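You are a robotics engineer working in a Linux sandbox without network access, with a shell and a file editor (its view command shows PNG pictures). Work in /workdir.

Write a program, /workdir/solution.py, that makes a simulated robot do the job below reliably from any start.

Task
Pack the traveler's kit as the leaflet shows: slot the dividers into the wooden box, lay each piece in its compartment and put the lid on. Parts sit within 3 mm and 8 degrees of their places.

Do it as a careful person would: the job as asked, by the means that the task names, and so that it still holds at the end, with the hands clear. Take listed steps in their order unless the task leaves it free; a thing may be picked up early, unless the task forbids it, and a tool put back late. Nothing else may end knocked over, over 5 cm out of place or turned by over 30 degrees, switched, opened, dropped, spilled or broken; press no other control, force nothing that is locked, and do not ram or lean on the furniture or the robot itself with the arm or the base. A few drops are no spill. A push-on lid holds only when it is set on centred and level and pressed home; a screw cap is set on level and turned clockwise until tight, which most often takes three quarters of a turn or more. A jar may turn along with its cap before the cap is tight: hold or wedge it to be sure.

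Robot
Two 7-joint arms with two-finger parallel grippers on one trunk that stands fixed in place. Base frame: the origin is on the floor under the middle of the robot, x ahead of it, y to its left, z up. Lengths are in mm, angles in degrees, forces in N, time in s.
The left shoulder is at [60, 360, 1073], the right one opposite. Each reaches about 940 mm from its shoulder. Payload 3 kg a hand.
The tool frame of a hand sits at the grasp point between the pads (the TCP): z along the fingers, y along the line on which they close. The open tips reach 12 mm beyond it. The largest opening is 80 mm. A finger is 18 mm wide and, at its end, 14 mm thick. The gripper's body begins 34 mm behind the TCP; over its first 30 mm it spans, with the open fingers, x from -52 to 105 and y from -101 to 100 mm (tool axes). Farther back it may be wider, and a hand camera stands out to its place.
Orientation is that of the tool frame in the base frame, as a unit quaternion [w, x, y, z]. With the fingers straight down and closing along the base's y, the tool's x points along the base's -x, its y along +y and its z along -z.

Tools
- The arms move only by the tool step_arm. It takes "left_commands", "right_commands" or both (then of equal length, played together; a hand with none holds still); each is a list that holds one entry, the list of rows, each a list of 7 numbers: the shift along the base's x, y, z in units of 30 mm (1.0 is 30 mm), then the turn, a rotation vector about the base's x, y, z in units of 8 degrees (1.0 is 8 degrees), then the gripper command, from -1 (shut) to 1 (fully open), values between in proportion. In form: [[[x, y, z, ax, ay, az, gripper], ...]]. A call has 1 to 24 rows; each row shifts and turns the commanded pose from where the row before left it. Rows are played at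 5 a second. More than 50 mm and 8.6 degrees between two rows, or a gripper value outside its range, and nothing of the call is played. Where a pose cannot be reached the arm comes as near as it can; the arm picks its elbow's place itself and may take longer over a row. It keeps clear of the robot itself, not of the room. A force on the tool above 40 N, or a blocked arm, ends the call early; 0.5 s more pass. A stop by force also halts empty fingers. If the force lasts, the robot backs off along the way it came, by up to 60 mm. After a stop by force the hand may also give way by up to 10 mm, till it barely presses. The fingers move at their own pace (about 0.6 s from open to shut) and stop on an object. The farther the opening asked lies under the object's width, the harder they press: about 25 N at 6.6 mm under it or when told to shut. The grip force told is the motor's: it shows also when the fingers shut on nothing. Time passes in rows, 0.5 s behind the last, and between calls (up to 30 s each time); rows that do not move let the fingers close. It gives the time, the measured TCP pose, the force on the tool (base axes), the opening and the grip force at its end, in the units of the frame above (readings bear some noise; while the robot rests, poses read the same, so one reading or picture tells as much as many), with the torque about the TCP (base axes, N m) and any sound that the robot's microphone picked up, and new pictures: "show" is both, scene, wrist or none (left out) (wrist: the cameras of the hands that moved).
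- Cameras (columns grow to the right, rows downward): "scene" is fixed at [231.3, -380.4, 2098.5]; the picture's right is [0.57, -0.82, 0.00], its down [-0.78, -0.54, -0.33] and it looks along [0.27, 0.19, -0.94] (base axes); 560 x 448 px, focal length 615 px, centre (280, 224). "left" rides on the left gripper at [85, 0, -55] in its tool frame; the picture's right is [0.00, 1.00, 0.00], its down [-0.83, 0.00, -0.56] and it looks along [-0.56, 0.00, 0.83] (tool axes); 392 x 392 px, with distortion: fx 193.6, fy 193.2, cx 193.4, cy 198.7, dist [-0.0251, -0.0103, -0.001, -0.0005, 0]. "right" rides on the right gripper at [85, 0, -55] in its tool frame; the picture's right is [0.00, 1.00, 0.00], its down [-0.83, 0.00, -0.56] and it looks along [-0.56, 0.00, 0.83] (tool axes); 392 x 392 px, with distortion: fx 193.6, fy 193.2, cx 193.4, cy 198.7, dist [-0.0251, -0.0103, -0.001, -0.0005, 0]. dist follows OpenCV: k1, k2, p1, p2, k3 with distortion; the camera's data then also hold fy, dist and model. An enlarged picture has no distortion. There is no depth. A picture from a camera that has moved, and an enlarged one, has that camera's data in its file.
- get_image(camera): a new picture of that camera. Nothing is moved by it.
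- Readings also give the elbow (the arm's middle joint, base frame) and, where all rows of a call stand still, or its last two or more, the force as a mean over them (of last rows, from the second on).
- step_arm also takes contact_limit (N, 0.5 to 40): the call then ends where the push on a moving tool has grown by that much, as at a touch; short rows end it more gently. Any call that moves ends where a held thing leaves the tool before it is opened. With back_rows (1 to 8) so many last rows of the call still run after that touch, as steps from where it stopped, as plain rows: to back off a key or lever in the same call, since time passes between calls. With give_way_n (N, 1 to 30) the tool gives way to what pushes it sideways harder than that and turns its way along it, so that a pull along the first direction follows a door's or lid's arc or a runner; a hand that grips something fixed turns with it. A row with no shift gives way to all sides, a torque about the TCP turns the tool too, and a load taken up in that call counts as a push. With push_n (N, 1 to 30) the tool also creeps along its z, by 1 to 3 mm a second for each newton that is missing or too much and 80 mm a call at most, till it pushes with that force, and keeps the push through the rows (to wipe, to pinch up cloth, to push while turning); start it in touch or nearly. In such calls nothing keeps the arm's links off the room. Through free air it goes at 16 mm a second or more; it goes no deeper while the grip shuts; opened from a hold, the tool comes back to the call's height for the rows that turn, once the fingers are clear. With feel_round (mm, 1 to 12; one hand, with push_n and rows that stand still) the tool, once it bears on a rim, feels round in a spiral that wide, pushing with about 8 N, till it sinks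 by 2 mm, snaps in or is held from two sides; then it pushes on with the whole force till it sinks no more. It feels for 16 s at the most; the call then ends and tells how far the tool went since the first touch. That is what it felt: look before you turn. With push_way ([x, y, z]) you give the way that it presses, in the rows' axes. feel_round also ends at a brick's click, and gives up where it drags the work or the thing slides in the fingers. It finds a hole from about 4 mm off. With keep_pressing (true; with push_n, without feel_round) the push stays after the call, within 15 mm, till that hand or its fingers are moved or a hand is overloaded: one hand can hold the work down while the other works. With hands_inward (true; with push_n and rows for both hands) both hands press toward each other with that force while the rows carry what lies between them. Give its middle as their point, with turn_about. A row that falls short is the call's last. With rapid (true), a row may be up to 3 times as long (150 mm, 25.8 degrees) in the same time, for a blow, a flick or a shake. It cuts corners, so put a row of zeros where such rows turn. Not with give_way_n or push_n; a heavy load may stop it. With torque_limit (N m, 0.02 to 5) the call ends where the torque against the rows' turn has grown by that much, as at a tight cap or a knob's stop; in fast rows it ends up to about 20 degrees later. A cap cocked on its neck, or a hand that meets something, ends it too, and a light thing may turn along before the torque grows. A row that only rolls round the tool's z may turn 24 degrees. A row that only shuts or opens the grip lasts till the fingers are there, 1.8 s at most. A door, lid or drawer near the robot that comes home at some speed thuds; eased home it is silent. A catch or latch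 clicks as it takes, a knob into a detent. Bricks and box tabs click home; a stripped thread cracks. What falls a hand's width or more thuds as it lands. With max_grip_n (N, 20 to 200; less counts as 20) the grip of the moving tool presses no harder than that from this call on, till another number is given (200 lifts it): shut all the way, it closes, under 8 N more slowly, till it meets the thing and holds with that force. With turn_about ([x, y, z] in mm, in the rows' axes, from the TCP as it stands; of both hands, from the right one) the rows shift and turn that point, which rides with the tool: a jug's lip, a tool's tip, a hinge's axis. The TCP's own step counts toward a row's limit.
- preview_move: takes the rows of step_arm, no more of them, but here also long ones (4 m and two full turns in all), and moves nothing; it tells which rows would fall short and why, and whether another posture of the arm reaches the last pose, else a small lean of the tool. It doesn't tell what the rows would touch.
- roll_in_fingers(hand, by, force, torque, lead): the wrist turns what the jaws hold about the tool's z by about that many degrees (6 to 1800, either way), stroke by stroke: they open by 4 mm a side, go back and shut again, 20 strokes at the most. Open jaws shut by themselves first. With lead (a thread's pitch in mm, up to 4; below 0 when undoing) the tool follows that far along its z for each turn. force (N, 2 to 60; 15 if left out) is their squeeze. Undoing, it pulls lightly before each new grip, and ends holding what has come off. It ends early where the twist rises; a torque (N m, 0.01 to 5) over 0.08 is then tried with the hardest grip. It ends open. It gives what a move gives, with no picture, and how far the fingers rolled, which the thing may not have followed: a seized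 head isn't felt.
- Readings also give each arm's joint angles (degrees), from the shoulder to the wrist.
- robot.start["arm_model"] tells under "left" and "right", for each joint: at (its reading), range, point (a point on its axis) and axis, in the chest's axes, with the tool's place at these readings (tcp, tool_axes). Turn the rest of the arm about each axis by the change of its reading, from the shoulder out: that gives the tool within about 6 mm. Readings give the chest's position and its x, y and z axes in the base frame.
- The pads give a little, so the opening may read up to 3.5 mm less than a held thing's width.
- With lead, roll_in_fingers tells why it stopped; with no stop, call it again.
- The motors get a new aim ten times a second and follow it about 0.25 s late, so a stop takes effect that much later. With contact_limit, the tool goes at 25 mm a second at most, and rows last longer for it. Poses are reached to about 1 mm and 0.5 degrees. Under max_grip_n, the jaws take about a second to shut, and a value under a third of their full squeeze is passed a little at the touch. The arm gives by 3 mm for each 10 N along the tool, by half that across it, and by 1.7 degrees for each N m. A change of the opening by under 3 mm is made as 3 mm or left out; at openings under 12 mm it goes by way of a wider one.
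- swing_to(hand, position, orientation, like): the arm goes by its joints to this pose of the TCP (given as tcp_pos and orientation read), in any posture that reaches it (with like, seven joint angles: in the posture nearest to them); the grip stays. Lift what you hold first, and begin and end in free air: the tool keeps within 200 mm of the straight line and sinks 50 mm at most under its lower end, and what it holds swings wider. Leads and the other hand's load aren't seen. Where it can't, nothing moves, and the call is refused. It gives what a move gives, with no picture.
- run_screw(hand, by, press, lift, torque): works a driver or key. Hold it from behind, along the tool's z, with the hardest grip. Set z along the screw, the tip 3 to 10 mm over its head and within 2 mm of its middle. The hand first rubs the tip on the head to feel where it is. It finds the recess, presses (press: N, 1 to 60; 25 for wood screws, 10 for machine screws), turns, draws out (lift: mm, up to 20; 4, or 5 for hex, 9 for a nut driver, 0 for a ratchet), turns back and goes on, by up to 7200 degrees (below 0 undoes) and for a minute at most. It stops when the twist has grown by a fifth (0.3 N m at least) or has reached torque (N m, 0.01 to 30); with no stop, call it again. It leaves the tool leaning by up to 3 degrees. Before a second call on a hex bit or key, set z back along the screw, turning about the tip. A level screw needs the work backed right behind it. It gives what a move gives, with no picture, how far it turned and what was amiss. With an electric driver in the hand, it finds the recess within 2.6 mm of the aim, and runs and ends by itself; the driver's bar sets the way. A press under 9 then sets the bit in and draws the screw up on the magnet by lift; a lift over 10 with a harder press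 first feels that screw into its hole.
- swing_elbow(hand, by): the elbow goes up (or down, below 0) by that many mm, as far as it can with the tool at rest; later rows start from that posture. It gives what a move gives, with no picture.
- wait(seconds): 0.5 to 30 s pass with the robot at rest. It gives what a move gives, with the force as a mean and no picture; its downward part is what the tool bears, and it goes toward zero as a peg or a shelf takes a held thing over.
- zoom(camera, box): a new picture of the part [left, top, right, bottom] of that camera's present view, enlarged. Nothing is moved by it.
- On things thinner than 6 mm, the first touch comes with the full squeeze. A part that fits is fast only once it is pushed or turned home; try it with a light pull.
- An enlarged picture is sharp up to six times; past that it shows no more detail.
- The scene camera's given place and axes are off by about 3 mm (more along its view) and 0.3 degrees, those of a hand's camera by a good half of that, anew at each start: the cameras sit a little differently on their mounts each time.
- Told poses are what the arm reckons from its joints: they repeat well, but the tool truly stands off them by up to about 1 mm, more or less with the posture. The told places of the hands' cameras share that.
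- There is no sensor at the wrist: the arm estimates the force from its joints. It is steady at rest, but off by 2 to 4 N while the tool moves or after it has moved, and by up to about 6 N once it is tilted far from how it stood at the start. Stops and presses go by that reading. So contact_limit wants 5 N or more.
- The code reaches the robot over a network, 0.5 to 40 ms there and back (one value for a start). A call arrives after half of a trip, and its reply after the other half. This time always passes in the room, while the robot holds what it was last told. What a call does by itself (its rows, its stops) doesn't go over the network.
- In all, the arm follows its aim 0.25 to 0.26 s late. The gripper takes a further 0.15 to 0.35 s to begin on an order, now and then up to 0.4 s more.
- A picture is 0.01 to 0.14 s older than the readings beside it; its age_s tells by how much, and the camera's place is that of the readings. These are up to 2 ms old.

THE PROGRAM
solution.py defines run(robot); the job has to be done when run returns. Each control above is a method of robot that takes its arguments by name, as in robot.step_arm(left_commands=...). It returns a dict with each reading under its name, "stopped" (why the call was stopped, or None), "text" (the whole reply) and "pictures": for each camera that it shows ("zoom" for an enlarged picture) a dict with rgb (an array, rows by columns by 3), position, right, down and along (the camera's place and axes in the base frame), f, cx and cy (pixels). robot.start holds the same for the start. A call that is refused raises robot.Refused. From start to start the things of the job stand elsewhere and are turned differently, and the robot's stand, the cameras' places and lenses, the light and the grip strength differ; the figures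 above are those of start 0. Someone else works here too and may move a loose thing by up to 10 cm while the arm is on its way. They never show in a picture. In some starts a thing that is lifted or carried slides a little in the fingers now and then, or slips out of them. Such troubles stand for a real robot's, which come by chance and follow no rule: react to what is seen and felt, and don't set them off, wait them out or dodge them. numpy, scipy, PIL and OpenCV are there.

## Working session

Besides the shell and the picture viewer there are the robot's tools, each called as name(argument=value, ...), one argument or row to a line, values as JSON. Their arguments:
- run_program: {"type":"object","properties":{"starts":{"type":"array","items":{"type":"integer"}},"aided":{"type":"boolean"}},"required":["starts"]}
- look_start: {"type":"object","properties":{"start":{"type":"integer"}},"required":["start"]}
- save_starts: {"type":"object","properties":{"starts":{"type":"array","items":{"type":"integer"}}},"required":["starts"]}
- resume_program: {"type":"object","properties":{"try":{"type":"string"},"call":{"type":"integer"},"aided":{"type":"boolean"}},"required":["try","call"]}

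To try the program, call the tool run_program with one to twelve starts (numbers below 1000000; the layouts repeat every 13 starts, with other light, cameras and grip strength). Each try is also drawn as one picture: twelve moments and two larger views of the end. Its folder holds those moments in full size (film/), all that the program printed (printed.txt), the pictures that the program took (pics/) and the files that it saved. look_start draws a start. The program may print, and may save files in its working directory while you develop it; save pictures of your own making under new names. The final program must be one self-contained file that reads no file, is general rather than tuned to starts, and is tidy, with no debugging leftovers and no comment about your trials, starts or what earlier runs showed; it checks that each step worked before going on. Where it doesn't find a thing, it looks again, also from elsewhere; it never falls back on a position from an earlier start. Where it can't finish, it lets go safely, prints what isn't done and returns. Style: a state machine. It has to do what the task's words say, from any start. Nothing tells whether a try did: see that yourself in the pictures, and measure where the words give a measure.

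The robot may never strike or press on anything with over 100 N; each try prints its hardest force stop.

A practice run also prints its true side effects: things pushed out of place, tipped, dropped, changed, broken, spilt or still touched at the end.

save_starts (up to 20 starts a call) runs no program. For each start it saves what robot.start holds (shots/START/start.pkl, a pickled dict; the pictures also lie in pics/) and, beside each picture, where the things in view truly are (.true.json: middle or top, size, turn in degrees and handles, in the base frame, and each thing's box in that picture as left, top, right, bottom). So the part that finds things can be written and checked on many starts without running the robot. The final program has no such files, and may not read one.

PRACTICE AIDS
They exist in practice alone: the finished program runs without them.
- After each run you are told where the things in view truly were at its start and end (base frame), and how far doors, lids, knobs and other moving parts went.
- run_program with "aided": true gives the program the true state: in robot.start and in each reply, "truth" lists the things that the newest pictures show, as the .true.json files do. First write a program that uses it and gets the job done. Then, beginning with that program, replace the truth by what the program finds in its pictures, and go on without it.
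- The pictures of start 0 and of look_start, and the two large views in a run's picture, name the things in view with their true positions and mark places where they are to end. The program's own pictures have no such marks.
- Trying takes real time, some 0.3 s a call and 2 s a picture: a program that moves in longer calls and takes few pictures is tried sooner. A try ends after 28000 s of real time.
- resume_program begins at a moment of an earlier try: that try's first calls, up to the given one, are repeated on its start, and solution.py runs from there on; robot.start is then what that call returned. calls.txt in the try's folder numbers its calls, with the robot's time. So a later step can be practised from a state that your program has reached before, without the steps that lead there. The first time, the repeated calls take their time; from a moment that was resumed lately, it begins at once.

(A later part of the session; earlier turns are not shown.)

```bash
cd /workdir && cat dev/p5.py | sed -n 1,420p
```

```text
# ---------------------------------------------------------------------------------- the job

PARK = {"left": (430, 430, 1050), "right": (480, -340, 1020)}
OUTLOOKS = [[(568, 37, 1085, 38), (673, -161, 1085, 18), (705, -382, 1085, -2)],
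            [(560, 110, 1050, 25), (690, -40, 1050, 0), (720, -230, 1050, 10), (690, -380, 1050, -25)]]
SEARCH_ORDER = ["lid", "divider rest", "pink tickets", "stamp box", "teal tape", "red tape", "tree tin",
                "manila tags", "key rest", "bee tin"]
REST_SLOTS, REST_FLOOR, KEY_BED = (34, 0, -34), 4, 11
UNDER_RIM = 30.0
SEEN = 0.45
MOST_SETBACKS, MOST_ATTEMPTS = 25, 16


def sideways(name, off):
    """How far a divider's worse end lies beside its slot."""
    return abs(off[1, 3]) + abs(off[1, 0]) * KINDS[name].size[0] / 2


def seated(name, held):
    """A thing's pose in the tool frame once the pads have centred and squared it."""
    held = held.copy()
    if not KINDS[name].round and name != "lid":
        held = held @ frame(yaw=-wrap(np.degrees(np.arctan2(held[1, 0], held[1, 1])), 90))
    held[1, 3] = 0
    return held


class Packer:
    """The job as a state machine: each state is a method that returns the next one."""

    def __init__(self, robot):
        self.left, self.right = Arm(robot, "left"), Arm(robot, "right")
        self.arms = {"left": self.left, "right": self.right}
        self.arm = self.left
        self.world = None
        self.todo, self.unchecked, self.passed = list(PLACES), [], set()
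        self.arranged, self.box_goal, self.to_clear = False, None, []
        self.name = self.move = self.deliver = None  # the thing at hand, its move and the state that ends this
        self.held = self.first_sight = self.taken_at = None
        self.setbacks, self.attempts, self.corrections, self.doubts = 0, Counter(), Counter(), Counter()

    # ---- moving and looking

    def park(self):
        self.arm.travel(upright(*PARK[self.arm.hand], 0))

    def use(self, hand):
        if self.arm is not self.arms[hand]:
            self.park()
            self.arm = self.arms[hand]

    def vantage(self, point, height, beyond=45.0):
        """An upright pose within reach and clear of the wall from which the camera sees the point from above."""
        shoulder, yaw = SHOULDERS[self.arm.hand], bearing(self.arm.hand, point)
        far = np.linalg.norm(point[:2] - shoulder[:2])
        radius = min(far + beyond, 770)
        x, y, _ = shoulder + radius * heading(yaw)
        y = max(y, self.world.wall + 130)
        return upright(x, y, TABLE + max(height, 1.4 * (far - radius + 85) - 55), yaw)

    def screens(self, name):
        """The box and the dividers, which may hide part of that thing."""
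        return [(pose, KINDS[other].blocks) for other, pose in self.world.poses.items()
                if other != name and (other == "box" or other in DIVIDERS)]

    def masked(self, view):
        """The view, less what the hand holds."""
        if self.held is not None:
            view.screens.append((self.arm.pose @ self.held, KINDS[self.name].blocks))
        return view

    def require(self, name, quality, claim="where it was"):
        """Insists that a fit bears the claim out; each time it did not, a little less will do."""
        if quality < SEEN - 0.06 * min(self.doubts[name], 3):
            self.doubts[name] += 1
            raise Setback(f"the {name} is not {claim}")

    def packed(self):
        return [name for name in PLACES if name not in self.todo]

    def set_box(self, pose):
        self.world.poses["box"] = laid_on(TABLE, pose)
        self.world.poses.update({name: self.world.place(name) for name in self.packed()})

    def check_box(self, shift=6.0, turn=3.0, leniency=-0.1):
        """Measures the box anew; returns its pose as the camera sees it."""
        fittings = [name for name in self.packed() if name in DIVIDERS]
        pose, quality = fit([self.masked(self.arm.look())], "box", self.world.poses["box"], shift, turn, 2, fittings=fittings)
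        self.require("box", quality + leniency)
        self.set_box(pose)
        return pose

    def box_stands(self):
        """Whether the box still stands on the table, about where it did."""
        try:
            self.check_box()
        except Setback:
            return False
        return True

    def calibrate_on(self, name, pose):
        """Finds how the camera sits on its mount; returns the pictures and the thing's pose."""
        spot = self.vantage(pose[:3, 3], 150, beyond=0)
        views = []
        for turn in (-50, 40, 130):
            self.arm.travel(upright(*spot[:2, 3], TABLE + 150, bearing(self.arm.hand, spot[:3, 3]) + turn))
            views.append(self.arm.look(corners_of(name, pose), 0.05))
        rough = [fit([view], name, pose, 14, 4, 6)[0] for view in views]
        pose = frame((*np.median([p[:2, 3] for p in rough], axis=0), pose[2, 3]), yaw_of(rough[1]))
        pose, mount, quality = calibrate(views, name, pose)
        if quality < 0.6:
            raise Setback(f"the {self.arm.hand} camera could not be checked on the {name}")
        self.arm.mount[:], self.arm.calibrated = mount, True
        return views, pose

    def find_borders(self, views):
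        """Finds the table's wooden trim, in front and at the wall, and the foot of the leaflet."""
        wood, white = colour_map(views, "wood", TABLE), colour_map(views, "white", TABLE)
        near = border(wood, grid(span(500, 640, 2), [-150]), span(168, 192, 1), span(-250, 250, 10))
        right = border(wood, grid([720], span(-700, -440, 2)), [yaw_of(near) + 90], span(-130, 130, 5))
        far = border(white, grid(span(880, 1020, 2), span(-260, -60, 20)), span(-12, 12, 1), span(-170, 170, 5))
        self.world = World({}, {"near": near, "right": right, "far": far})
        self.right.wall = self.world.wall

    def find_box(self, views, before):
        """The box's pose, the right way round; before is where it last stood, if that is known."""
        fittings = [name for name in self.packed() if name in DIVIDERS]
        box, _ = search(views, KINDS["box"], self.world.inset > 0)
        box, quality = fit(views, "box", box, 14, 6, 4, fittings=fittings if before is None else ())
        if quality < SEEN:
            raise Setback("the box was not found")
        box = laid_on(TABLE, box)
        if before is not None:
            return box @ frame(yaw=180 * (abs(wrap(yaw_of(box) - yaw_of(before))) > 90))
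        close, box = self.calibrate_on("box", box)
        return box @ frame(yaw=180 * (end_sign(close, "box", box) < 0))

    def find_dividers(self, views, rest, names):
        """Which of these dividers stand in which slot of their rest."""
        best = (0, {})
        for turned in (rest, rest @ frame(yaw=90)):
            fits = {(name, slot): fit(views, name, turned @ frame((0, slot, REST_FLOOR)), 7, 3)
                    for name in names for slot in REST_SLOTS}
            for slots in itertools.permutations(REST_SLOTS, len(names)):
                chosen = {name: fits[name, slot] for name, slot in zip(names, slots)}
                merit = sum(chosen[name][1] * (1 + rank / 100) for rank, name in enumerate(names))  # last ones first
                best = max(best, (merit, chosen), key=lambda entry: entry[0])
        return {name: pose for name, (pose, quality) in best[1].items() if quality > 0.3}

    def find_things(self, views, wanted, known):
        """Looks for each thing where it is known to have been, then all over the table."""
        poses, free = self.world.poses, np.uint8(self.world.inset > 0)
        paint(free, footprint("box", poses["box"], 8), 0)

        def confirm(name, guess, least):
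            pose, quality = fit(views, name, guess, 6, 6 if KINDS[name].turn else 0)
            if quality > least:
                poses[name] = pose
                paint(free, footprint(name, pose, 10), 0)
            return quality > least

        names = [name for name in SEARCH_ORDER if name in wanted or "rest" in name]
        for name in [name for name in names if not (name in known and confirm(name, known[name], 0.55))]:
            untried = free.copy()
            for _ in range(3):
                guess, match = search(views, KINDS[name], untried > 0)
                if match < 0.3 or confirm(name, guess, 0.25):
                    break
                paint(untried, footprint(name, guess, 10), 0)
        dividers = [name for name in DIVIDERS if name in wanted]
        if dividers and "divider rest" in poses:
            poses.update(self.find_dividers(views, poses["divider rest"], dividers))
        if "key" in wanted and "key rest" in poses:  # too thin to be seen from afar; a close look comes later
            poses["key"] = known.get("key", shifted(poses["key rest"], KEY_BED * UP))

    def find_stray(self, name, last):
        """Looks closely from two sides round where a thing was last; it may have fallen on top of others."""
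        last, views = laid_on(TABLE, last), []
        area = apply(last, at_height(disc(max(KINDS[name].size[0], 160) + 80), 0))
        for side in (-45, 45):
            self.arm.travel(self.vantage(apply(last, (0, side, 0)), 190))
            views.append(self.arm.look(area, 0))
        ground = np.maximum(self.world.without(name).relief(0) - 2, TABLE)
        pose, quality = rummage(views, name, last, ground, self.screens(name))
        if quality > SEEN:
            self.world.poses[name] = pose

    def inspect(self, name):
        """Looks closely at a thing where it was last seen."""
        pose, small = self.world.poses[name], KINDS[name].size[0] < 100
        self.arm.travel(self.vantage(pose[:3, 3], 140 if small else 170))
        view = self.arm.look(corners_of(name, pose), 0.3 if small else 0.1)
        pose, quality = identify([view], name, pose, 7, self.screens(name))
        self.require(name, quality)
        self.world.poses[name] = pose

    def sight_held(self, guess):
        """A view of the held thing, and its pose in the tool frame as seen there."""
        arm, name = self.arm, self.name
        view = arm.look(corners_of(name, arm.pose @ guess), 0.2)
        seen, quality = fit_held([view], name, arm.pose, guess)
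        self.require(name, quality + 0.1, "seen in the fingers")
        return view, seen

    def follow_piece(self):
        """Takes note if the held piece has slid. Its depth is seen with a steady error, so only a change counts."""
        sight = self.sight_held(self.first_sight[1])
        slip = sight[1] @ inverse(self.first_sight[1])
        if np.linalg.norm(slip[:3, 3]) > 1.5 or abs(rotation_vector(slip[:3, :3])[1]) > 3:
            self.held = seated(self.name, slip @ self.held)
        if "tin" in self.name and self.doubts["seal"] < 2 and abs(seal_slip(self.first_sight, sight)) > 3:
            self.doubts["seal"] += 1
            raise Setback(f"the {self.name} has turned in the fingers")

    def follow_divider(self):
        """Finds the held divider's end right under the camera. Takes note where it is; returns how far it has sunk."""
        arm, (length, _, height), sunk = self.arm, KINDS[self.name].size, 0.0
        end = np.array([np.sign(self.held[0, 0]) * length / 2, 0, height])
        for window in (16, 7):
            view = arm.look(apply(arm.pose @ self.held, end + grid([-window, window], [0], [0])), 0.2)
            seen, quality = fit_held([view], self.name, arm.pose, self.held)
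            if quality > SEEN - 0.1:
                along, _, sunk = apply(seen, end) - apply(self.held, end)
                self.held = shifted(self.held, (along, 0, 0))
        return sunk

    def line_up(self):
        """Brings the held divider over its slots. False if it hangs so low that it keeps pushing the box along."""
        for _ in range(2):
            self.check_box(9)
            place = self.place_of_held()
            off = inverse(place) @ self.arm.pose @ self.held
            self.held = self.held @ frame((-off[0, 3], 0, 0))  # lengthwise the walls have centred it
            if sideways(self.name, off) < 2.5:
                return True
            self.arm.move(self.tool_for(place, UNDER_RIM))
        return False

    def sight_place(self, name):
        """A packed thing's place as the camera sees it; that of a piece is told by the walls right round it."""
        box = self.check_box()
        if name in PIECES:
            view = self.arm.look(apply(box @ frame((*PLACES[name][:2, 3], RIM)), at_height(oblong(96, 80), 0)), 0.05)
            closer, quality = fit([view], "box", box, 3, 0, fittings=DIVIDERS)
            box = closer if quality > SEEN else box
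        return box @ PLACES[name]

    def measure_packed(self, name, place):
        """How a thing in the box lies relative to its place, or None if it is not there."""
        screens = self.screens(name)
        view = self.arm.look(corners_of(name, place), 0.25)
        if "tin" in name or name == "key":
            pose, quality = identify([view], name, place, 6, screens)
        else:
            shift = (0, 6) if name in DIVIDERS else 6
            pose, quality = fit([view], name, place, shift, 0 if "tape" in name else 8, screens=screens)
        if name in PIECES and quality < 0.75:
            view = self.arm.look(corners_of(name, place), 0.6)
            nearby = paint(np.zeros(SHAPE, np.uint8), apply(place, at_height(oblong(36, 36), 0)), 1)
            guesses = [place, search([view], KINDS[name], nearby > 0, place[2, 3])[0]]
            tries = [(pose, quality), *(identify([view], name, guess, 12, screens) for guess in guesses)]
            pose, quality = max(tries, key=lambda found: found[1])
        return inverse(place) @ pose if quality > SEEN - 0.1 else None

    def tool_for(self, place, height=0.0, turn=0.0):
        """The tool's pose with the held thing so high over its place, and turned."""
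        return place @ frame((0, 0, height), turn) @ inverse(self.held)

    def place_of_held(self):
        """The held thing's place, the way round that was planned."""
        places = [self.world.place(self.name) @ frame(yaw=yaw) for yaw in own_turns(self.name)]
        return min(places, key=lambda place: abs(wrap(yaw_of(place) - yaw_of(self.move.leave @ self.held))))

    def let_go(self, opening):
        self.world.poses[self.name], self.held = self.arm.pose @ self.held, None
        self.arm.grip(opening, 3)

    def set_down(self):
        """Returns the held thing to where it was taken."""
        arm = self.arm
        for aside in (0, 1.2, -1.2):
            spot = self.taken_at @ frame((0, aside, 0))
            self.arm.travel(shifted(spot, 20 * UP), 25)
            if arm.touch(spot, 8) < 4:
                break
        self.let_go(self.move.opening)

    def done_with(self, name):
        """Counts a thing as packed but not yet checked; before the lid goes on, all pieces are checked again."""
        self.todo.remove(name)
        self.unchecked.insert(0, name)
        if self.todo == ["lid"]:
            self.unchecked += [other for other in PIECES[::-1] if other not in (name, "teal tape")]
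        self.set_box(self.world.poses["box"])

    def not_done(self, name):
        self.unchecked = []
        self.passed.discard(name)
        self.todo = [other for other in PLACES if other in self.todo or other == name]

    # ---- states

    def begin(self):
        self.use("right")
        return self.survey

    def survey(self):
        """Finds the table's borders and all things that are not yet packed."""
        if self.held is None:
            self.use("right")
            self.arm.opening = 80
        wanted = [name for name in self.todo if self.held is None or name != self.name]
        known, views = self.world.poses if self.world else {}, []
        for outlooks in OUTLOOKS:
            for outlook in outlooks:
                self.arm.travel(upright(*outlook))
                views.append(self.masked(self.arm.zoom(78, 0, 230)))
            if not known:
                self.find_borders(views)
            box = self.find_box(views, known.get("box"))
            if not known:  # more exactly, now that the camera's mount is known
                self.find_borders(views)
            self.world.poses = {}
            self.set_box(box)
            self.find_things(views, wanted, known)
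            if self.name in wanted and self.name in known and (self.name == "key" or self.name not in self.world.poses):
                self.find_stray(self.name, known[self.name])
            known = {**known, **self.world.poses}
            missing = [name for name in wanted if name not in self.world.poses]
            if not missing:
                break
        else:
            self.world.poses = known
            raise Setback(f"the {missing[0]} was not found")
        if "long divider" in wanted:
            self.inspect("long divider")
        self.arranged = False
        if self.held is None:
            return self.choose
        within_reach = np.isfinite(strain(self.arm.hand, self.tool_for(self.place_of_held())))
        return self.deliver if within_reach and self.attempts[self.name] % 4 else self.put_back

    def choose(self):
        """Picks the next step and the thing for it."""
        if self.unchecked:
            return self.verify
        if not self.todo:
            return self.finish
        if not self.arranged:
            self.arranged, self.box_goal, self.to_clear = True, None, []
            if not self.world.serves(self.todo, 2):
                plan = self.world.box_goal(self.todo) or self.world.box_goal(self.todo[:1])
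                self.box_goal, self.to_clear = plan or (None, [])
        if self.box_goal is not None and not self.to_clear:
            return self.slide_box
        clearing = bool(self.to_clear)
        self.name = self.to_clear.pop(0) if clearing else self.todo[0]
        self.attempts[self.name] += 1
        if self.attempts[self.name] > MOST_ATTEMPTS:
            return self.finish
        if self.name != "lid":
            self.inspect(self.name)
        return self.plan_clearing if clearing else self.plan_packing

    def plan_packing(self):
        """Finds a way to take the thing straight to its place."""
        name = self.name
        self.move = self.world.packing(name)
        if not self.move:
            return self.plan_clearing
        self.use(self.move.hand)
        if not self.arm.calibrated:
            self.world.poses[name] = self.calibrate_on(name, self.world.poses[name])[1]
            return self.plan_packing
        self.deliver = self.fit_lid if name == "lid" else self.level if name in DIVIDERS else self.lay
        return self.fetch

    def plan_clearing(self):
        """Finds a way to get a piece to a better spot, or names another that has to go first."""
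        name, world = self.name, self.world
        if name in PIECES and not inside(world.poses["box"], world.poses[name]):
            self.move = world.staging(name, self.box_goal)
            if self.move:
                self.deliver = self.stage
                return self.fetch
            self.move = world.pulling(name) if not world.fetching(name) or self.doubts["way"] else None
            if self.move:
                self.arranged = self.box_goal is None
                return self.drag
        blocker = world.blocker(name)
        if not blocker:
            self.doubts["way"] += 1
            raise Setback(f"no way to the {name} was found")
        self.to_clear[:0] = [blocker, name] if self.box_goal is not None else [blocker]
        return self.choose

    def slide_box(self):
        """Pulls the box by a wall to where all its places can be reached."""
        self.use("right")
        arm = self.arm
        self.arm.travel(self.vantage(self.world.poses["box"][:3, 3], 170, 0))
        self.check_box()
        move = self.world.sliding(self.box_goal)
        if not move:
            raise Setback("no way to the box was found")
        arm.opening = move.opening
        self.arm.travel(aloft(move.take))
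        self.check_box(8, leniency=0.25)
        if arm.touch(move.take, 8) > 2.5 or not 3 < arm.grip(0) < 8:
            raise Setback("the fingers did not get the box's wall")
        arm.move(move.leave, 6, 1.5)
        arm.grip(move.opening)
        self.set_box(self.box_goal)
        self.box_goal = None
        self.arm.travel(self.vantage(self.world.poses["box"][:3, 3], 170, 0))
        self.check_box(15, 8)
        return self.choose
```

```bash
cd /workdir && cat dev/p5.py | sed -n 420,660p
```

```text
    def hover(self):
        """Goes over the thing at hand and sees once more that it is there; returns its pose and the tool's for it."""
        arm, name, move = self.arm, self.name, self.move
        pose = self.world.poses[name]
        arm.opening = max(move.opening, 40)
        self.arm.travel(aloft(shifted(move.take, 35 * UP)))
        view = arm.look(corners_of(name, pose), 0.25)
        shift, turn = (0, 5) if name in DIVIDERS else 5, 4 if KINDS[name].turn else 0
        seen, quality = fit([view], name, pose, shift, turn, screens=self.screens(name))
        self.require(name, quality + 0.1)
        arm.opening = move.opening
        take = seen @ inverse(pose) @ move.take
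        arm.move(shifted(take, 18 * UP), 20)
        return seen, take

    def fetch(self):
        """Grasps the thing at hand and lifts it."""
        arm, name = self.arm, self.name
        seen, take = self.hover()
        if arm.touch(take, 10) > 2.5:
            raise Setback(f"the fingers met something on their way down to the {name}")
        if arm.grip(0) < 1:
            raise Setback(f"the fingers found no {name}")
        held = seated(name, inverse(arm.pose) @ seen)
        if self.deliver == self.lay:
            self.first_sight = self.sight_held(held)
        self.held, self.taken_at = held, arm.pose
        del self.world.poses[name]
        arm.rise(15, 5)
        if name in DIVIDERS and inside(self.world.poses["box"], seen) and not self.box_stands():
            arm.touch(self.taken_at, 10)
            self.let_go(16)
            raise Setback(f"the {name} is wedged in the box")
        return self.deliver

    def drag(self):
        """Presses the fingertips on a piece and draws it along."""
        arm, name, move = self.arm, self.name, self.move
        pose = self.world.poses[name]
        arm.opening = move.opening
        self.arm.travel(shifted(move.take, 12 * UP))
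        if not 1.5 < arm.touch(shifted(move.take, -12 * UP), 5, 3) < 16.5:
            raise Setback(f"the fingertips did not meet the {name}")
        arm.press(move.leave @ inverse(move.take) @ shifted(move.take, (arm.aim[2, 3] - move.take[2, 3]) * UP), 8)
        self.world.poses[name] = laid_on(pose[2, 3], arm.pose @ inverse(move.take) @ pose)
        arm.rise(12, 6)
        return self.choose

    def stage(self):
        """Sets the held piece down where it can be taken better."""
        arm, leave = self.arm, self.move.leave
        self.arm.travel(shifted(leave, 15 * UP), 25)
        arm.touch(shifted(leave, 0.5 * UP), 6)
        self.let_go(self.move.opening)
        self.world.poses[self.name] = laid_on(TABLE, self.world.poses[self.name])
        return self.choose

    def level(self):
        """Stands the held divider on a wall of the box: that squares it in the fingers and tells how low it hangs."""
        self.attempts[self.name] += 1
        if self.attempts[self.name] > MOST_ATTEMPTS:
            return self.finish
        place, box = self.place_of_held(), self.world.poses["box"]
        spots = grid([0], [-70.5, 70.5], [RIM]) if self.name == "long divider" else grid([-115.5, 115.5], [0], [RIM])
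        wall = min((shifted(place, spot - place[:3, 3]) for spot in apply(box, spots)),
                   key=lambda wall: strain("right", self.tool_for(wall)) + reach_to(wall) / 1000)
        self.arm.travel(self.tool_for(wall, 28), 25)
        hang = self.arm.touch(self.tool_for(wall, -12), 12) - 12
        if not -8 < hang < 10:
            raise Setback(f"the {self.name} did not meet the box's wall")
        self.held = self.held @ frame((0, 0, -hang))
        return self.slot

    def slot(self):
        """Brings the held divider in askew, straightens it under the rim and lowers it into its slots."""
        arm, name = self.arm, self.name
        skew = (20 if name == "long divider" else 26) * np.sign(winding(arm.hand, self.move.leave))
        self.arm.travel(self.tool_for(self.place_of_held(), 62, skew) @ frame((-22, 0, 0)), 25)
        if self.follow_divider() > 1.5:
            return self.level
        self.check_box()
        place = self.place_of_held()
        arm.move(self.tool_for(place, 46, skew), 10, 4)
        if arm.touch(self.tool_for(place, UNDER_RIM, skew), 6) > 2:
            return self.level
        turns = skew * np.linspace(1, 0, 13) ** 1.5
        arm.follow([self.tool_for(place, UNDER_RIM, turn) for turn in turns])
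        for aside in (0, 1.2, -1.2):
            if not self.line_up():
                break
            place = self.place_of_held() @ frame((0, aside, 0))
            arm.move(self.tool_for(place, 26))
            short = arm.touch(self.tool_for(place, -5), 9, 3) - 5
            if short > 3:
                arm.move(self.tool_for(place, UNDER_RIM), 5)
                if self.box_stands():
                    continue
                short = arm.touch(self.tool_for(place, -8), 20, 3) - 8  # it is stuck, and the box came up with it
            self.let_go(16)
            self.world.poses[name] = place
            if short < 3:
                self.done_with(name)
            return self.choose
        arm.follow([self.tool_for(self.place_of_held(), UNDER_RIM, turn) for turn in turns[::-1]])
        return self.level

    def lay(self):
        """Lowers the held piece into its compartment as far as the fingers fit, and lets it go."""
        arm, name = self.arm, self.name
        self.arm.travel(aloft(self.tool_for(self.place_of_held())), 25)
        self.follow_piece()
        self.check_box()
        pose, place = arm.pose @ self.held, self.place_of_held()
        middle = apply(pose, (0, 0, KINDS[name].size[2] / 2))
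        turn = wrap(yaw_of(place) - yaw_of(pose))
        release = frame(place[:3, 3], turn) @ frame(-middle) @ arm.pose
        release[:3, :3] = upright(0, 0, 0, twist_of(release))[:3, :3]
        release[2, 3] = place[2, 3] + KINDS[name].size[2] - HOLDS[name][0] + TIP + HOLDS[name][1]
        arm.move(shifted(release, (TABLE + RIM + TIP + 16 - release[2, 3]) * UP), 10)
        arm.touch(release, 6)
        self.let_go(KINDS[name].size[1] + 1.5 if name != "key" else 14)
        self.done_with(name)
        arm.rise(25, 10)
        return self.choose

    def verify(self):
        """Measures how a packed thing lies, and has it set right if it is off."""
        name = self.name = self.unchecked[0]
        self.arm.travel(aloft(self.arm.aim))
        self.arm.opening = 80
        self.arm.travel(self.vantage(self.world.place(name)[:3, 3], 140 if name in PIECES else 170))
        off = self.measure_packed(name, self.sight_place(name))
        if off is None:
            self.not_done(name)
            raise Setback(f"the {name} is not in its compartment")
        if name in DIVIDERS:
            error = sideways(name, off) / 4
        else:
            error = max(np.linalg.norm(off[:2, 3]) / 3, abs(yaw_of(off)) / 8 * ("tape" not in name))
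        place, retake = self.world.place(name), name in DIVIDERS or name in LIES_ON
        self.world.poses[name], self.move = place @ off, None
        exacting = name in PIECES and self.corrections[name] < 3
        if error > ((0.8 if name in self.passed else 0.6) if exacting else 1):
            self.corrections[name] += 1
            if self.corrections[name] > MOST_ATTEMPTS / 2:
                return self.finish
            stubborn = "tin" in name and self.corrections[name] > 1  # a tin may follow the fingers' turn only in part
            turn = yaw_of(off) * (1 if "tape" in name else -1 if stubborn else 0)
            self.move = self.world.packing(name) if retake else self.world.dragging(name, [place @ frame(yaw=turn)])
        if self.move and retake:
            self.not_done(name)
        elif self.move:
            self.unchecked += [top for top in self.packed() if LIES_ON.get(top) == name]
            return self.drag
        elif error > 1:
            raise Setback(f"the {name} can't be reached in its compartment")
        else:
            self.passed.add(self.unchecked.pop(0))
        return self.choose

    def fit_lid(self):
        """Lowers the lid onto the box till it is felt to be home."""
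        arm = self.arm
        for _ in range(3):
            self.arm.travel(self.world.peephole(arm.hand, self.tool_for(self.place_of_held(), 35), self.held), 20)
            self.held = self.sight_held(self.held)[1]
            self.check_box()
            place = self.place_of_held()
            arm.move(self.tool_for(place, 16), 15)
            arm.move(self.tool_for(place, 11), 15)
            if arm.touch(self.tool_for(place, -4), 9, 3) - 4 < 2:
                self.let_go(self.move.opening)
                self.world.poses["lid"] = place
                return self.verify_lid
            arm.move(self.tool_for(place, 20), 5)
        raise Setback("the lid did not go home")

    def verify_lid(self):
        """Sees whether the lid lies level on the box; if not, it is taken up again."""
        arm, place = self.arm, self.world.poses["lid"]
        arm.rise(30, 10)
        arm.opening = 80
        self.arm.travel(self.vantage(place[:3, 3], 190, 0))
        pose, quality = fit([arm.look(corners_of("lid", place), 0.1)], "lid", place, 6, 3, 7, 3)
        off = inverse(place) @ pose
        if quality < SEEN:
            raise Setback("the lid is not on the box")
        self.world.poses["lid"] = pose
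        if off[2, 3] < 3 and lean_of(off) < 1.5:
            self.todo.remove("lid")
        return self.choose

    def put_back(self):
        self.set_down()
        return self.survey

    def recover(self):
        """Gets clear after a setback, and finds out whether the fingers still hold their thing."""
        arm, name = self.arm, self.name
        self.setbacks += 1
        if self.setbacks > MOST_SETBACKS:
            return self.finish if self.setbacks < MOST_SETBACKS + 3 else None
        if self.held is not None and arm.grip(0, 3) < 1:
            self.let_go(self.move.opening)
            if name in PIECES and np.linalg.norm((self.world.poses[name] - self.world.place(name))[:2, 3]) < 25:
                self.done_with(name)
                return self.choose
        if self.held is None:
            arm.grip(max(arm.width + 8, arm.opening) if arm.opening < 1 else arm.opening)
        arm.move(aloft(arm.aim), 10)
        if self.held is None:
            return self.survey
        self.attempts[name] += 1
        return self.survey if name in DIVIDERS else self.put_back

    def finish(self):
        """Frees the hand and takes it out of the way."""
        if self.held is not None:
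            self.set_down()
        self.park()
        return None


def run(robot):
    packer = Packer(robot)
    state = packer.begin
    while state:
        try:
            state = state()
        except (Setback, robot.Refused) as setback:
            print(f"Setback: {setback}.")
            state = packer.recover
    if packer.todo or packer.unchecked:
        print("Not done:", ", ".join(packer.unchecked + packer.todo))
```

```bash
cd /workdir && cat dev/p0.py dev/p1.py dev/p4.py
```

```text
"""Packs the traveler's kit: dividers into the box, each piece into its compartment, lid on.

Lengths are in mm and angles in degrees. A pose is a 4 x 4 matrix in the base frame; a thing's
own frame lies in the middle of its underside, with x along its length.
"""
import copy
import itertools
from collections import Counter
from dataclasses import dataclass

import cv2
import numpy as np
from scipy.spatial.transform import Rotation

TABLE = 740.0
UP = np.array([0.0, 0.0, 1.0])


# --------------------------------------------------------------------------------- geometry

def frame(position=(0, 0, 0), yaw=0.0, pitch=0.0, roll=0.0):
    pose = np.eye(4)
    pose[:3, :3] = Rotation.from_euler("ZYX", [yaw, pitch, roll], degrees=True).as_matrix()
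    pose[:3, 3] = position
    return pose


def shifted(pose, by):
    """The pose moved along the base's axes."""
    pose = pose.copy()
    pose[:3, 3] += by
    return pose


def apply(pose, points):
    return np.asarray(points, float) @ pose[:3, :3].T + pose[:3, 3]


def inverse(pose):
    return np.linalg.inv(pose)


def yaw_of(pose):
    return float(np.degrees(np.arctan2(pose[1, 0], pose[0, 0])))


def laid_on(z, pose):
    """The pose made level, at that height."""
    return frame((*pose[:2, 3], z), yaw_of(pose))


def lean_of(pose):
    return float(np.degrees(np.arccos(np.clip(abs(pose[2, 2]), 0, 1))))


def wrap(angle, period=360.0):
    return (angle + period / 2) % period - period / 2


def heading(angle):
    angle = np.radians(angle)
    return np.stack([np.cos(angle), np.sin(angle), 0 * angle], -1)


def rotation_vector(matrix):
    return Rotation.from_matrix(matrix).as_rotvec(degrees=True)


def turn_from(start, end):
    """The rotation vector, in the base's axes, that leads from one pose to the other."""
    return rotation_vector(end[:3, :3] @ start[:3, :3].T)


def rotation_matrix(vector):
    return Rotation.from_rotvec(vector, degrees=True).as_matrix()


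def unit(vectors):
    return vectors / np.maximum(np.linalg.norm(vectors, axis=-1, keepdims=True), 1e-9)


def grid(*axes):
    return np.stack(np.meshgrid(*axes, indexing="ij"), -1).reshape(-1, len(axes)).astype(float)


def span(low, high, step):
    return np.linspace(low, high, int(np.ceil(abs(high - low) / step)) + 1)


def oblong(length, width, x=0.0, y=0.0):
    return np.array([[-1, -1], [1, -1], [1, 1], [-1, 1]]) * [length / 2, width / 2] + [x, y]


def disc(diameter, x=0.0, y=0.0):
    return heading(np.arange(0, 360, 7.5))[:, :2] * diameter / 2 + [x, y]


def at_height(outline, z):
    return np.column_stack([outline, np.full(len(outline), float(z))])


# ------------------------------------------------------------------------------- the things

def rim(outline, z, step, side=1, face=1):
    """Edge points round an outline, as rows of point, tangent and the normals of the two faces there.

    side is 1 for an outer wall and -1 for an inner one; face is 1 for a top edge and -1 for a foot.
    """
    legs = np.roll(outline, -1, axis=0) - outline
    ends = np.concatenate([[0], np.cumsum(np.linalg.norm(legs, axis=1))])
    if len(outline) == 4:
        way = np.concatenate([np.linspace(a, b, 2 * max(int((b - a) / step), 4) + 1)[1::2]
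                              for a, b in zip(ends, ends[1:])])
    else:
        way = np.arange(step / 2, ends[-1], step)
    leg = np.searchsorted(ends, way) - 1
    tangents = unit(legs[leg])
    points = outline[leg] + tangents * (way - ends[leg])[:, None]
    return np.hstack([at_height(points, z), at_height(tangents, 0),
                      at_height(side * tangents[:, ::-1] * [1, -1], 0), at_height(0 * points, face)])


def prism(outline, height, step):
    """The edges of a body that stands on this outline."""
    edges = [rim(outline, height, step), rim(outline, 0, 2 * step, face=-1)]
    if len(outline) == 4:
        edges += [[[x, y, z, *UP, np.sign(x), 0, 0, 0, np.sign(y), 0]]
                  for x, y in outline for z in np.linspace(2, height - 2, 6)]
    return np.vstack(edges)


def block(length, width, top, x=0.0, y=0.0, bottom=0.0):
    return x, y, length, width, bottom, top


@dataclass
class Kind:
    """What a thing looks like.

    patches: (outline, colour, weight) in the plane at the height face; each is painted over those before.
    turn: the turn after which the patches repeat, 0 for a round thing.
    marks: lines of points across a detail that tells one end from the other.
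    """
    size: tuple
    edges: np.ndarray
    face: float
    patches: list
    turn: float = 180.0
    round: bool = False
    blocks: list = None
    marks: list = ()

    def __post_init__(self):
        self.blocks = self.blocks or [block(*self.size)]

    def outline(self, margin=0.0):
        length, width = self.size[0] + 2 * margin, self.size[1] + 2 * margin
        return disc(length) if self.round else oblong(length, width)


def flat_piece(size, colour, edges=(), patches=(), marks=()):
    outline = oblong(*size[:2])
    return Kind(size, np.vstack([prism(outline, size[2], 1.5), *edges]), size[2],
                [(oblong(size[0] + 18, size[1] + 18), colour, -1), (outline, colour, 1), *patches], marks=marks)


def tape(colour):
    edges = np.vstack([prism(disc(35.2), 15, 1.2), rim(disc(25), 15, 1.2, side=-1)])
    patches = [(disc(52), colour, -1), (disc(35), colour, 1.2), (disc(22), colour, -0.4)]
    return Kind((35, 35, 15), edges, 15, patches, turn=0, round=True)


SEAL = np.interp(np.arange(360), np.arange(0, 360, 6), [  # a wax seal's radius, degree by degree
    174, 174, 173, 170, 168, 166, 165, 164, 164, 164, 164, 164, 163, 162, 161, 161, 161, 162, 163, 166,
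    168, 170, 171, 171, 169, 167, 163, 160, 157, 155, 156, 162, 170, 177, 179, 174, 169, 166, 164, 164,
    164, 164, 165, 166, 167, 168, 167, 167, 165, 163, 160, 158, 157, 157, 158, 161, 164, 168, 171, 173], period=360) / 10


def tin(colour):
    seal = heading(np.arange(0, 360, 6))[:, :2] * SEAL[::6, None]
    edges = np.vstack([prism(disc(39.7), 12.5, 1.5), rim(seal, 13.7, 0.8)])
    return Kind((40, 40, 16), edges, 14, [(disc(50), colour, -1.3), (disc(32), colour, 1)], turn=0, round=True)


def divider(length, notches=()):
    patches = [(oblong(length + 14, 20), "wood", -1), (oblong(length, 5), "wood", 1)]
    return Kind((length, 3, 22), prism(oblong(length, 3), 22, 1.5), 22, patches,
                marks=[grid(span(x - 5, x + 5, 0.4), [0], [22]) for x in notches])


def key():
    bow = disc(1) * [15.4, 18] + [30.1, 0]
    hole = disc(1)[::-1] * [9.2, 12.2] + [30.1, 0]
    shaft, bit = rim(oblong(49, 3.9, -13.4), 2.2, 1.2), rim(oblong(6.8, 5.8, -31.1, -4.9), 4, 1)
    edges = np.vstack([shaft[shaft[:, 6] < 0.5], bit[bit[:, 7] < 0.5], rim(bow, 2.2, 1), rim(hole, 2.2, 1)])
    patches = [(oblong(92, 30), "wood", -1), (oblong(76, 5), "wood", 1), (bow, "wood", 1), (hole, "wood", -1)]
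    return Kind((76, 18, 4.5), edges, 2.2, patches, turn=360,
                blocks=[block(76, 5, 4.5), block(16, 19, 4, 30.1), block(8, 7, 4.5, -31, -5)])


FLOOR, RIB_TOP, RIM, LIP = 5.0, 26.0, 40.0, 6.0
CROSS_SLOTS = (-45.0, 24.0)
WALLS = [block(237, 6, RIM, 0, 70.5), block(237, 6, RIM, 0, -70.5),
         block(6, 147, RIM, 115.5), block(6, 147, RIM, -115.5)]
RIBS = [block(12, 5, RIB_TOP, x, y) for x in CROSS_SLOTS for y in (-65, 65)]
RIBS += [block(5, 12, RIB_TOP, x) for x in (-110, 110)]
KNOB, KNOB_TOP = 22.0, 32.0

KINDS = {
    "box": Kind((237, 147, RIM),
                np.vstack([rim(oblong(237, 147), RIM, 4), rim(oblong(225, 135), RIM, 4, side=-1),
                           rim(oblong(225, 135), FLOOR, 7, side=-1, face=-1), rim(oblong(237, 147), 0, 7, face=-1)]),
                20, [(oblong(275, 185), "red", -1), (oblong(222, 132), "red", 1.4)],
                blocks=[*WALLS, *RIBS, block(237, 147, FLOOR)],
                marks=[grid(span(x - 8, x + 8, 0.5), [y], [RIB_TOP]) for x in CROSS_SLOTS for y in (-64.5, 64.5)]),
    "lid": Kind((237, 147, 11), np.vstack([rim(oblong(237, 147), 11, 4), rim(oblong(214, 124), 11, 4)]),
                11, [(oblong(262, 172), "wood", -0.5), (oblong(237, 147), "wood", 1), (oblong(214, 124), "wood", -0.5),
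                     (oblong(214, 124), "white", 0.5)],
                blocks=[block(237, 147, 11), block(KNOB, KNOB, KNOB_TOP)]),
    "divider rest": Kind((110, 100, 12),
                         np.vstack([rim(oblong(110, 100), 4, 3), rim(oblong(12, 100, -40), 12, 3),
                                    rim(oblong(12, 100, 40), 12, 3)]),
                         8, [(oblong(140, 130), "wood", -1), (oblong(110, 100), "wood", 1.2)],
                         blocks=[block(110, 100, 4), block(12, 100, 12, -40), block(12, 100, 12, 40)]),
    "key rest": Kind((70, 32, 11),
                     np.vstack([rim(oblong(70, 32), 3, 2), rim(oblong(8, 31, -27), 11, 2), rim(oblong(8, 31, 27), 11, 2)]),
                     7, [(oblong(92, 52), "wood", -1), (oblong(70, 32), "wood", 1)],
                     blocks=[block(70, 32, 3), block(8, 32, 11, -27), block(8, 32, 11, 27)]),
    "long divider": divider(224, CROSS_SLOTS),
    "first short divider": divider(134),
    "second short divider": divider(134),
    "bee tin": tin("wood"),
    "tree tin": tin("green"),
    "teal tape": tape("teal"),
    "stamp box": flat_piece((46, 33, 15.7), "blue", [rim(oblong(19.1, 25.1, x), 16, 2) for x in (-10.6, 10.6)],
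                            [(oblong(39, 24), "blue", -0.3)]),
    "pink tickets": flat_piece((63.6, 31.6, 16), "pink", marks=[grid([x], span(-8, 8, 0.4), [16]) for x in (-24, -23)]),
    "manila tags": flat_piece((70, 35, 14.7), "yellow", marks=[grid([-27], span(-7, 7, 0.4), [15])]),
    "red tape": tape("red"),
    "key": key(),
}

PLACES = {  # in the box's frame, in the leaflet's order
    "long divider": frame((0, 0, FLOOR)),
    "first short divider": frame((CROSS_SLOTS[0], 0, FLOOR), 90),
    "second short divider": frame((CROSS_SLOTS[1], 0, FLOOR), 90),
    "bee tin": frame((-79.5, 34.5, FLOOR)),
    "tree tin": frame((-79.5, -34.5, FLOOR)),
    "teal tape": frame((-10.5, 34.5, FLOOR)),
    "stamp box": frame((-10.5, -34.5, FLOOR)),
    "pink tickets": frame((69, 34.5, FLOOR)),
    "manila tags": frame((69, -34.5, FLOOR)),
    "red tape": frame((-10.5, 34.5, FLOOR + 15)),
    "key": frame((69.5, -34.5, FLOOR + 14.7)),
    "lid": frame((0, 0, RIM - LIP)),
}
DIVIDERS = list(PLACES)[:3]
PIECES = list(PLACES)[3:-1]
LIES_ON = {"red tape": "teal tape", "key": "manila tags"}


# ----------------------------------------------------------------------------------- an arm

PICTURE = 392
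ELBOW_LEAN = {"left": 0.0, "right": -8.0}
CARRY = TABLE + RIM + 24
TURN_STEP = 7.5
OUT_OF_REACH = "out of reach"


class Setback(Exception):
    """A step did not work; the job may still go on after a new look."""


class Arm:
    """One arm with its gripper and its camera."""

    def __init__(self, robot, hand):
        self.robot, self.hand = robot, hand
        self.lens = robot.start["pictures"][hand]
        self.mount, self.calibrated = np.eye(4), False
        self.wall = -np.inf  # the y of the wall on the right, once it has been seen
        self.read(robot.start)
        self.aim, self.opening, self.aim_known = self.pose, 80.0, True

    def read(self, reply):
        w, x, y, z = reply[f"{self.hand}_orientation"]
        self.pose = frame(reply[f"{self.hand}_tcp_pos"])
        self.pose[:3, :3] = Rotation.from_quat([x, y, z, w]).as_matrix()
        self.width = reply[f"{self.hand}_width"]
        self.force = np.array(reply[f"{self.hand}_ft_force"])
        self.joints = reply[f"{self.hand}_joint angles"]

    def heed(self, reply):
        """Takes in the reply to a move, and returns why the move ended early, if it did."""
        self.read(reply)
        reason = reply["stopped"] or (OUT_OF_REACH if OUT_OF_REACH in reply["text"] else None)
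        if reason:
            self.aim, self.aim_known = self.pose, False
            if "left the tool" in reason:
                raise Setback("the held thing slipped out of the fingers")
        return reason

    def play(self, poses, **options):
        """Leads the tool through the poses, and returns why it was stopped, if it was."""
        rows = []
        for a, b in zip([self.aim, *poses], poses):
            shift = b[:3, 3] - a[:3, 3]
            parts = int(np.linalg.norm(shift) / 49) + 1
            rows += [[*shift / 30 / parts, *turn_from(a, b) / 8 / parts, self.opening / 40 - 1]] * parts
        for first in range(0, len(rows), 24):
            commands = {f"{self.hand}_commands": [np.round(rows[first:first + 24], 5).tolist()]}
            stopped = self.heed(self.robot.step_arm(**commands, **options))
            if stopped:
                return stopped
        self.aim = poses[-1]
        return None

    def path(self, goal, step, turn):
        """Poses on the straight way to the goal that keep the last joint within its range."""
        start, hand = self.aim, self.hand
        twist = bearing(hand, goal[:3, 3]) - winding(hand, goal) - bearing(hand, start[:3, 3]) + winding(hand, start)
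        first, last = swing_of(start), swing_of(goal)
        turned_back = rotation_matrix(-twist * UP) @ last
        carried = np.linalg.norm(turned_back - first) < np.linalg.norm(last - first) / 2  # keeps a load level
        lean = (turned_back if carried else last) - first
        way = goal[:3, 3] - start[:3, 3]
        count = int(np.ceil(1.25 * max(np.linalg.norm(way) / step, np.hypot(twist, np.linalg.norm(lean)) / turn, 0.1)))
        shares = np.linspace(0, 1, count + 1)[1:]
        poses = []
        for share in shares - 0.25 * np.sin(2 * np.pi * shares) / (2 * np.pi):
            pose = upright(*start[:3, 3] + share * way, twist_of(start) + share * twist)
            swing = rotation_matrix(carried * share * twist * UP) @ (first + share * lean)
            pose[:3, :3] = rotation_matrix(swing) @ pose[:3, :3]
            poses.append(pose)
        return poses

    def in_bounds(self, tool):
        """The pose, drawn in till it lies well within reach and clear of the wall."""
        way = wrist_of(self.hand, tool)[0] - SHOULDERS[self.hand]
        excess = np.linalg.norm(way[:2]) - np.sqrt((UPPER_ARM + FOREARM - 6) ** 2 - way[2] ** 2)
        tool = shifted(tool, -max(excess, 0) * unit(way * [1, 1, 0]))
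        return shifted(tool, (0, max(self.wall + 4 - apply(tool, hand_points(80))[:, 1].min(), 0), 0))

    def follow(self, poses):
        stopped = self.play(poses)
        miss = inverse(poses[-1]) @ self.pose
        if stopped == OUT_OF_REACH and np.linalg.norm([*miss[:3, 3], *rotation_vector(miss[:3, :3])]) < 3:
            return
        if stopped:
            raise Setback(f"the {self.hand} arm was stopped: {stopped}")

    def move(self, goal, step=40.0, turn=TURN_STEP):
        """A move through free air, straight unless a turn on the way would swing the hand out of bounds."""
        poses = self.path(goal, step, turn)
        if np.linalg.norm(turn_from(self.aim, goal)) > 5:
            poses[:-1] = map(self.in_bounds, poses[:-1])
        self.follow(poses)
        if not self.aim_known:
            self.aim_known = True
            miss = self.pose[:3, 3] - self.aim[:3, 3]
            twist = turn_from(self.aim, self.pose)
            self.aim = shifted(self.aim, miss - miss.clip(-0.4, 0.4))
            self.aim[:3, :3] = rotation_matrix(twist - twist.clip(-0.3, 0.3)) @ self.aim[:3, :3]

    def touch(self, goal, force=8.0, step=4.0):
        """A slow straight move that ends where it meets something; returns how far short of the goal."""
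        way = unit(goal[:3, 3] - self.aim[:3, 3])
        for _ in range(2):  # the force is only an estimate, so a touch counts once it is felt again
            if not self.play(self.path(goal, step, 2.0), contact_limit=force):
                break
            self.aim = shifted(goal, way * ((self.pose[:3, 3] - goal[:3, 3]) @ way))
        return float((goal[:3, 3] - self.pose[:3, 3]) @ way)

    def press(self, goal, force):
        """Presses down with that force, and keeps it up on the way to the goal."""
        poses = [self.aim] * 5 + self.path(goal, 4.0, 3.0) + [goal] * 2
        self.play(poses, push_n=force, push_way=[0, 0, -1])
        self.aim, self.aim_known = self.pose, False

    def rise(self, by, step=20.0):
        self.move(shifted(self.aim, by * UP), step)

    def grip(self, opening, rows=1):
        self.opening = min(opening, 80.0)
        self.play([self.aim] * rows)
        return self.width

    def tuck_elbow(self):
        """Turning the tool swings the elbow out sideways; this brings it back, leaning a little off the wall."""
        change = ELBOW_LEAN[self.hand] - self.joints[2]
        if abs(change) > 9:
            x, y, z, w = Rotation.from_matrix(self.aim[:3, :3]).as_quat()
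            like = self.joints + change * np.array([-0.8, 0, 1, 0, -0.8, 0, 0.4])
            try:
                stopped = self.heed(self.robot.swing_to(hand=self.hand, position=self.aim[:3, 3].tolist(),
                                                        orientation=[w, x, y, z], like=like.tolist()))
            except self.robot.Refused:
                return
            if stopped:
                raise Setback(f"the {self.hand} arm was stopped: {stopped}")

    def travel(self, goal, step=40.0):
        """Goes up clear of everything, across and down to the goal; turns only well away from wall and leaflet."""
        start = self.aim
        level = max(aloft(start)[2, 3], aloft(goal)[2, 3], min(start[2, 3], goal[2, 3]))
        stops = [shifted(pose, max(level - pose[2, 3], 0) * UP) for pose in (start, goal)]
        if np.linalg.norm(turn_from(start, goal)) > 12:
            inner = [eased(pose, EASY_LEAN if self.hand == "right" else 90) for pose in stops]
            for pose in inner:
                pose[:2, 3] = min(pose[0, 3], 810), max(pose[1, 3], self.wall + 200)
            stops[1:1] = inner
        for stop in stops:
            if not np.allclose(stop, self.aim, atol=1e-3):
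                poses = self.path(stop, step, TURN_STEP)
                for leg in np.array_split(poses, len(poses) // 14 + 1):
                    self.move(self.in_bounds(leg[-1]), step)
                    self.tuck_elbow()
        if not np.allclose(goal, self.aim, atol=1e-3):
            self.move(goal, step)

    def look(self, points=None, margin=0.15):
        """A picture enlarged so that the points just fit in, or the whole view."""
        low, side = np.zeros(2), PICTURE
        if points is not None:
            local = (apply(inverse(self.pose), points) - CAMERA_PLACE) @ CAMERA_AXES.T
            pixels = self.lens["f"] * local[:, :2] / np.maximum(local[:, 2:], 1) + [self.lens["cx"], self.lens["cy"]]
            pixels = pixels.clip(0, PICTURE)
            side = int(np.clip(np.ptp(pixels, axis=0).max() * (1 + 2 * margin), PICTURE / 6, PICTURE))
            low = ((pixels.min(0) + pixels.max(0) - side) / 2).clip(0, PICTURE - side)
        return self.zoom(*low, side)

    def zoom(self, left, top, side):
        box = [int(left), int(top), int(left) + side, int(top) + side]
        picture = self.robot.zoom(camera=self.hand, box=box)["pictures"]["zoom"]
        return View(picture, self.pose, self.width, self.mount)


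def aloft(tool):
    """The pose raised, if need be, till the hand and what it may hold pass over the box."""
    lowest = min(apply(tool, hand_points(40))[:, 2].min() - 5, lowest_tip(tool) - 12)
    return shifted(tool, max(CARRY - lowest, 0) * UP)
```

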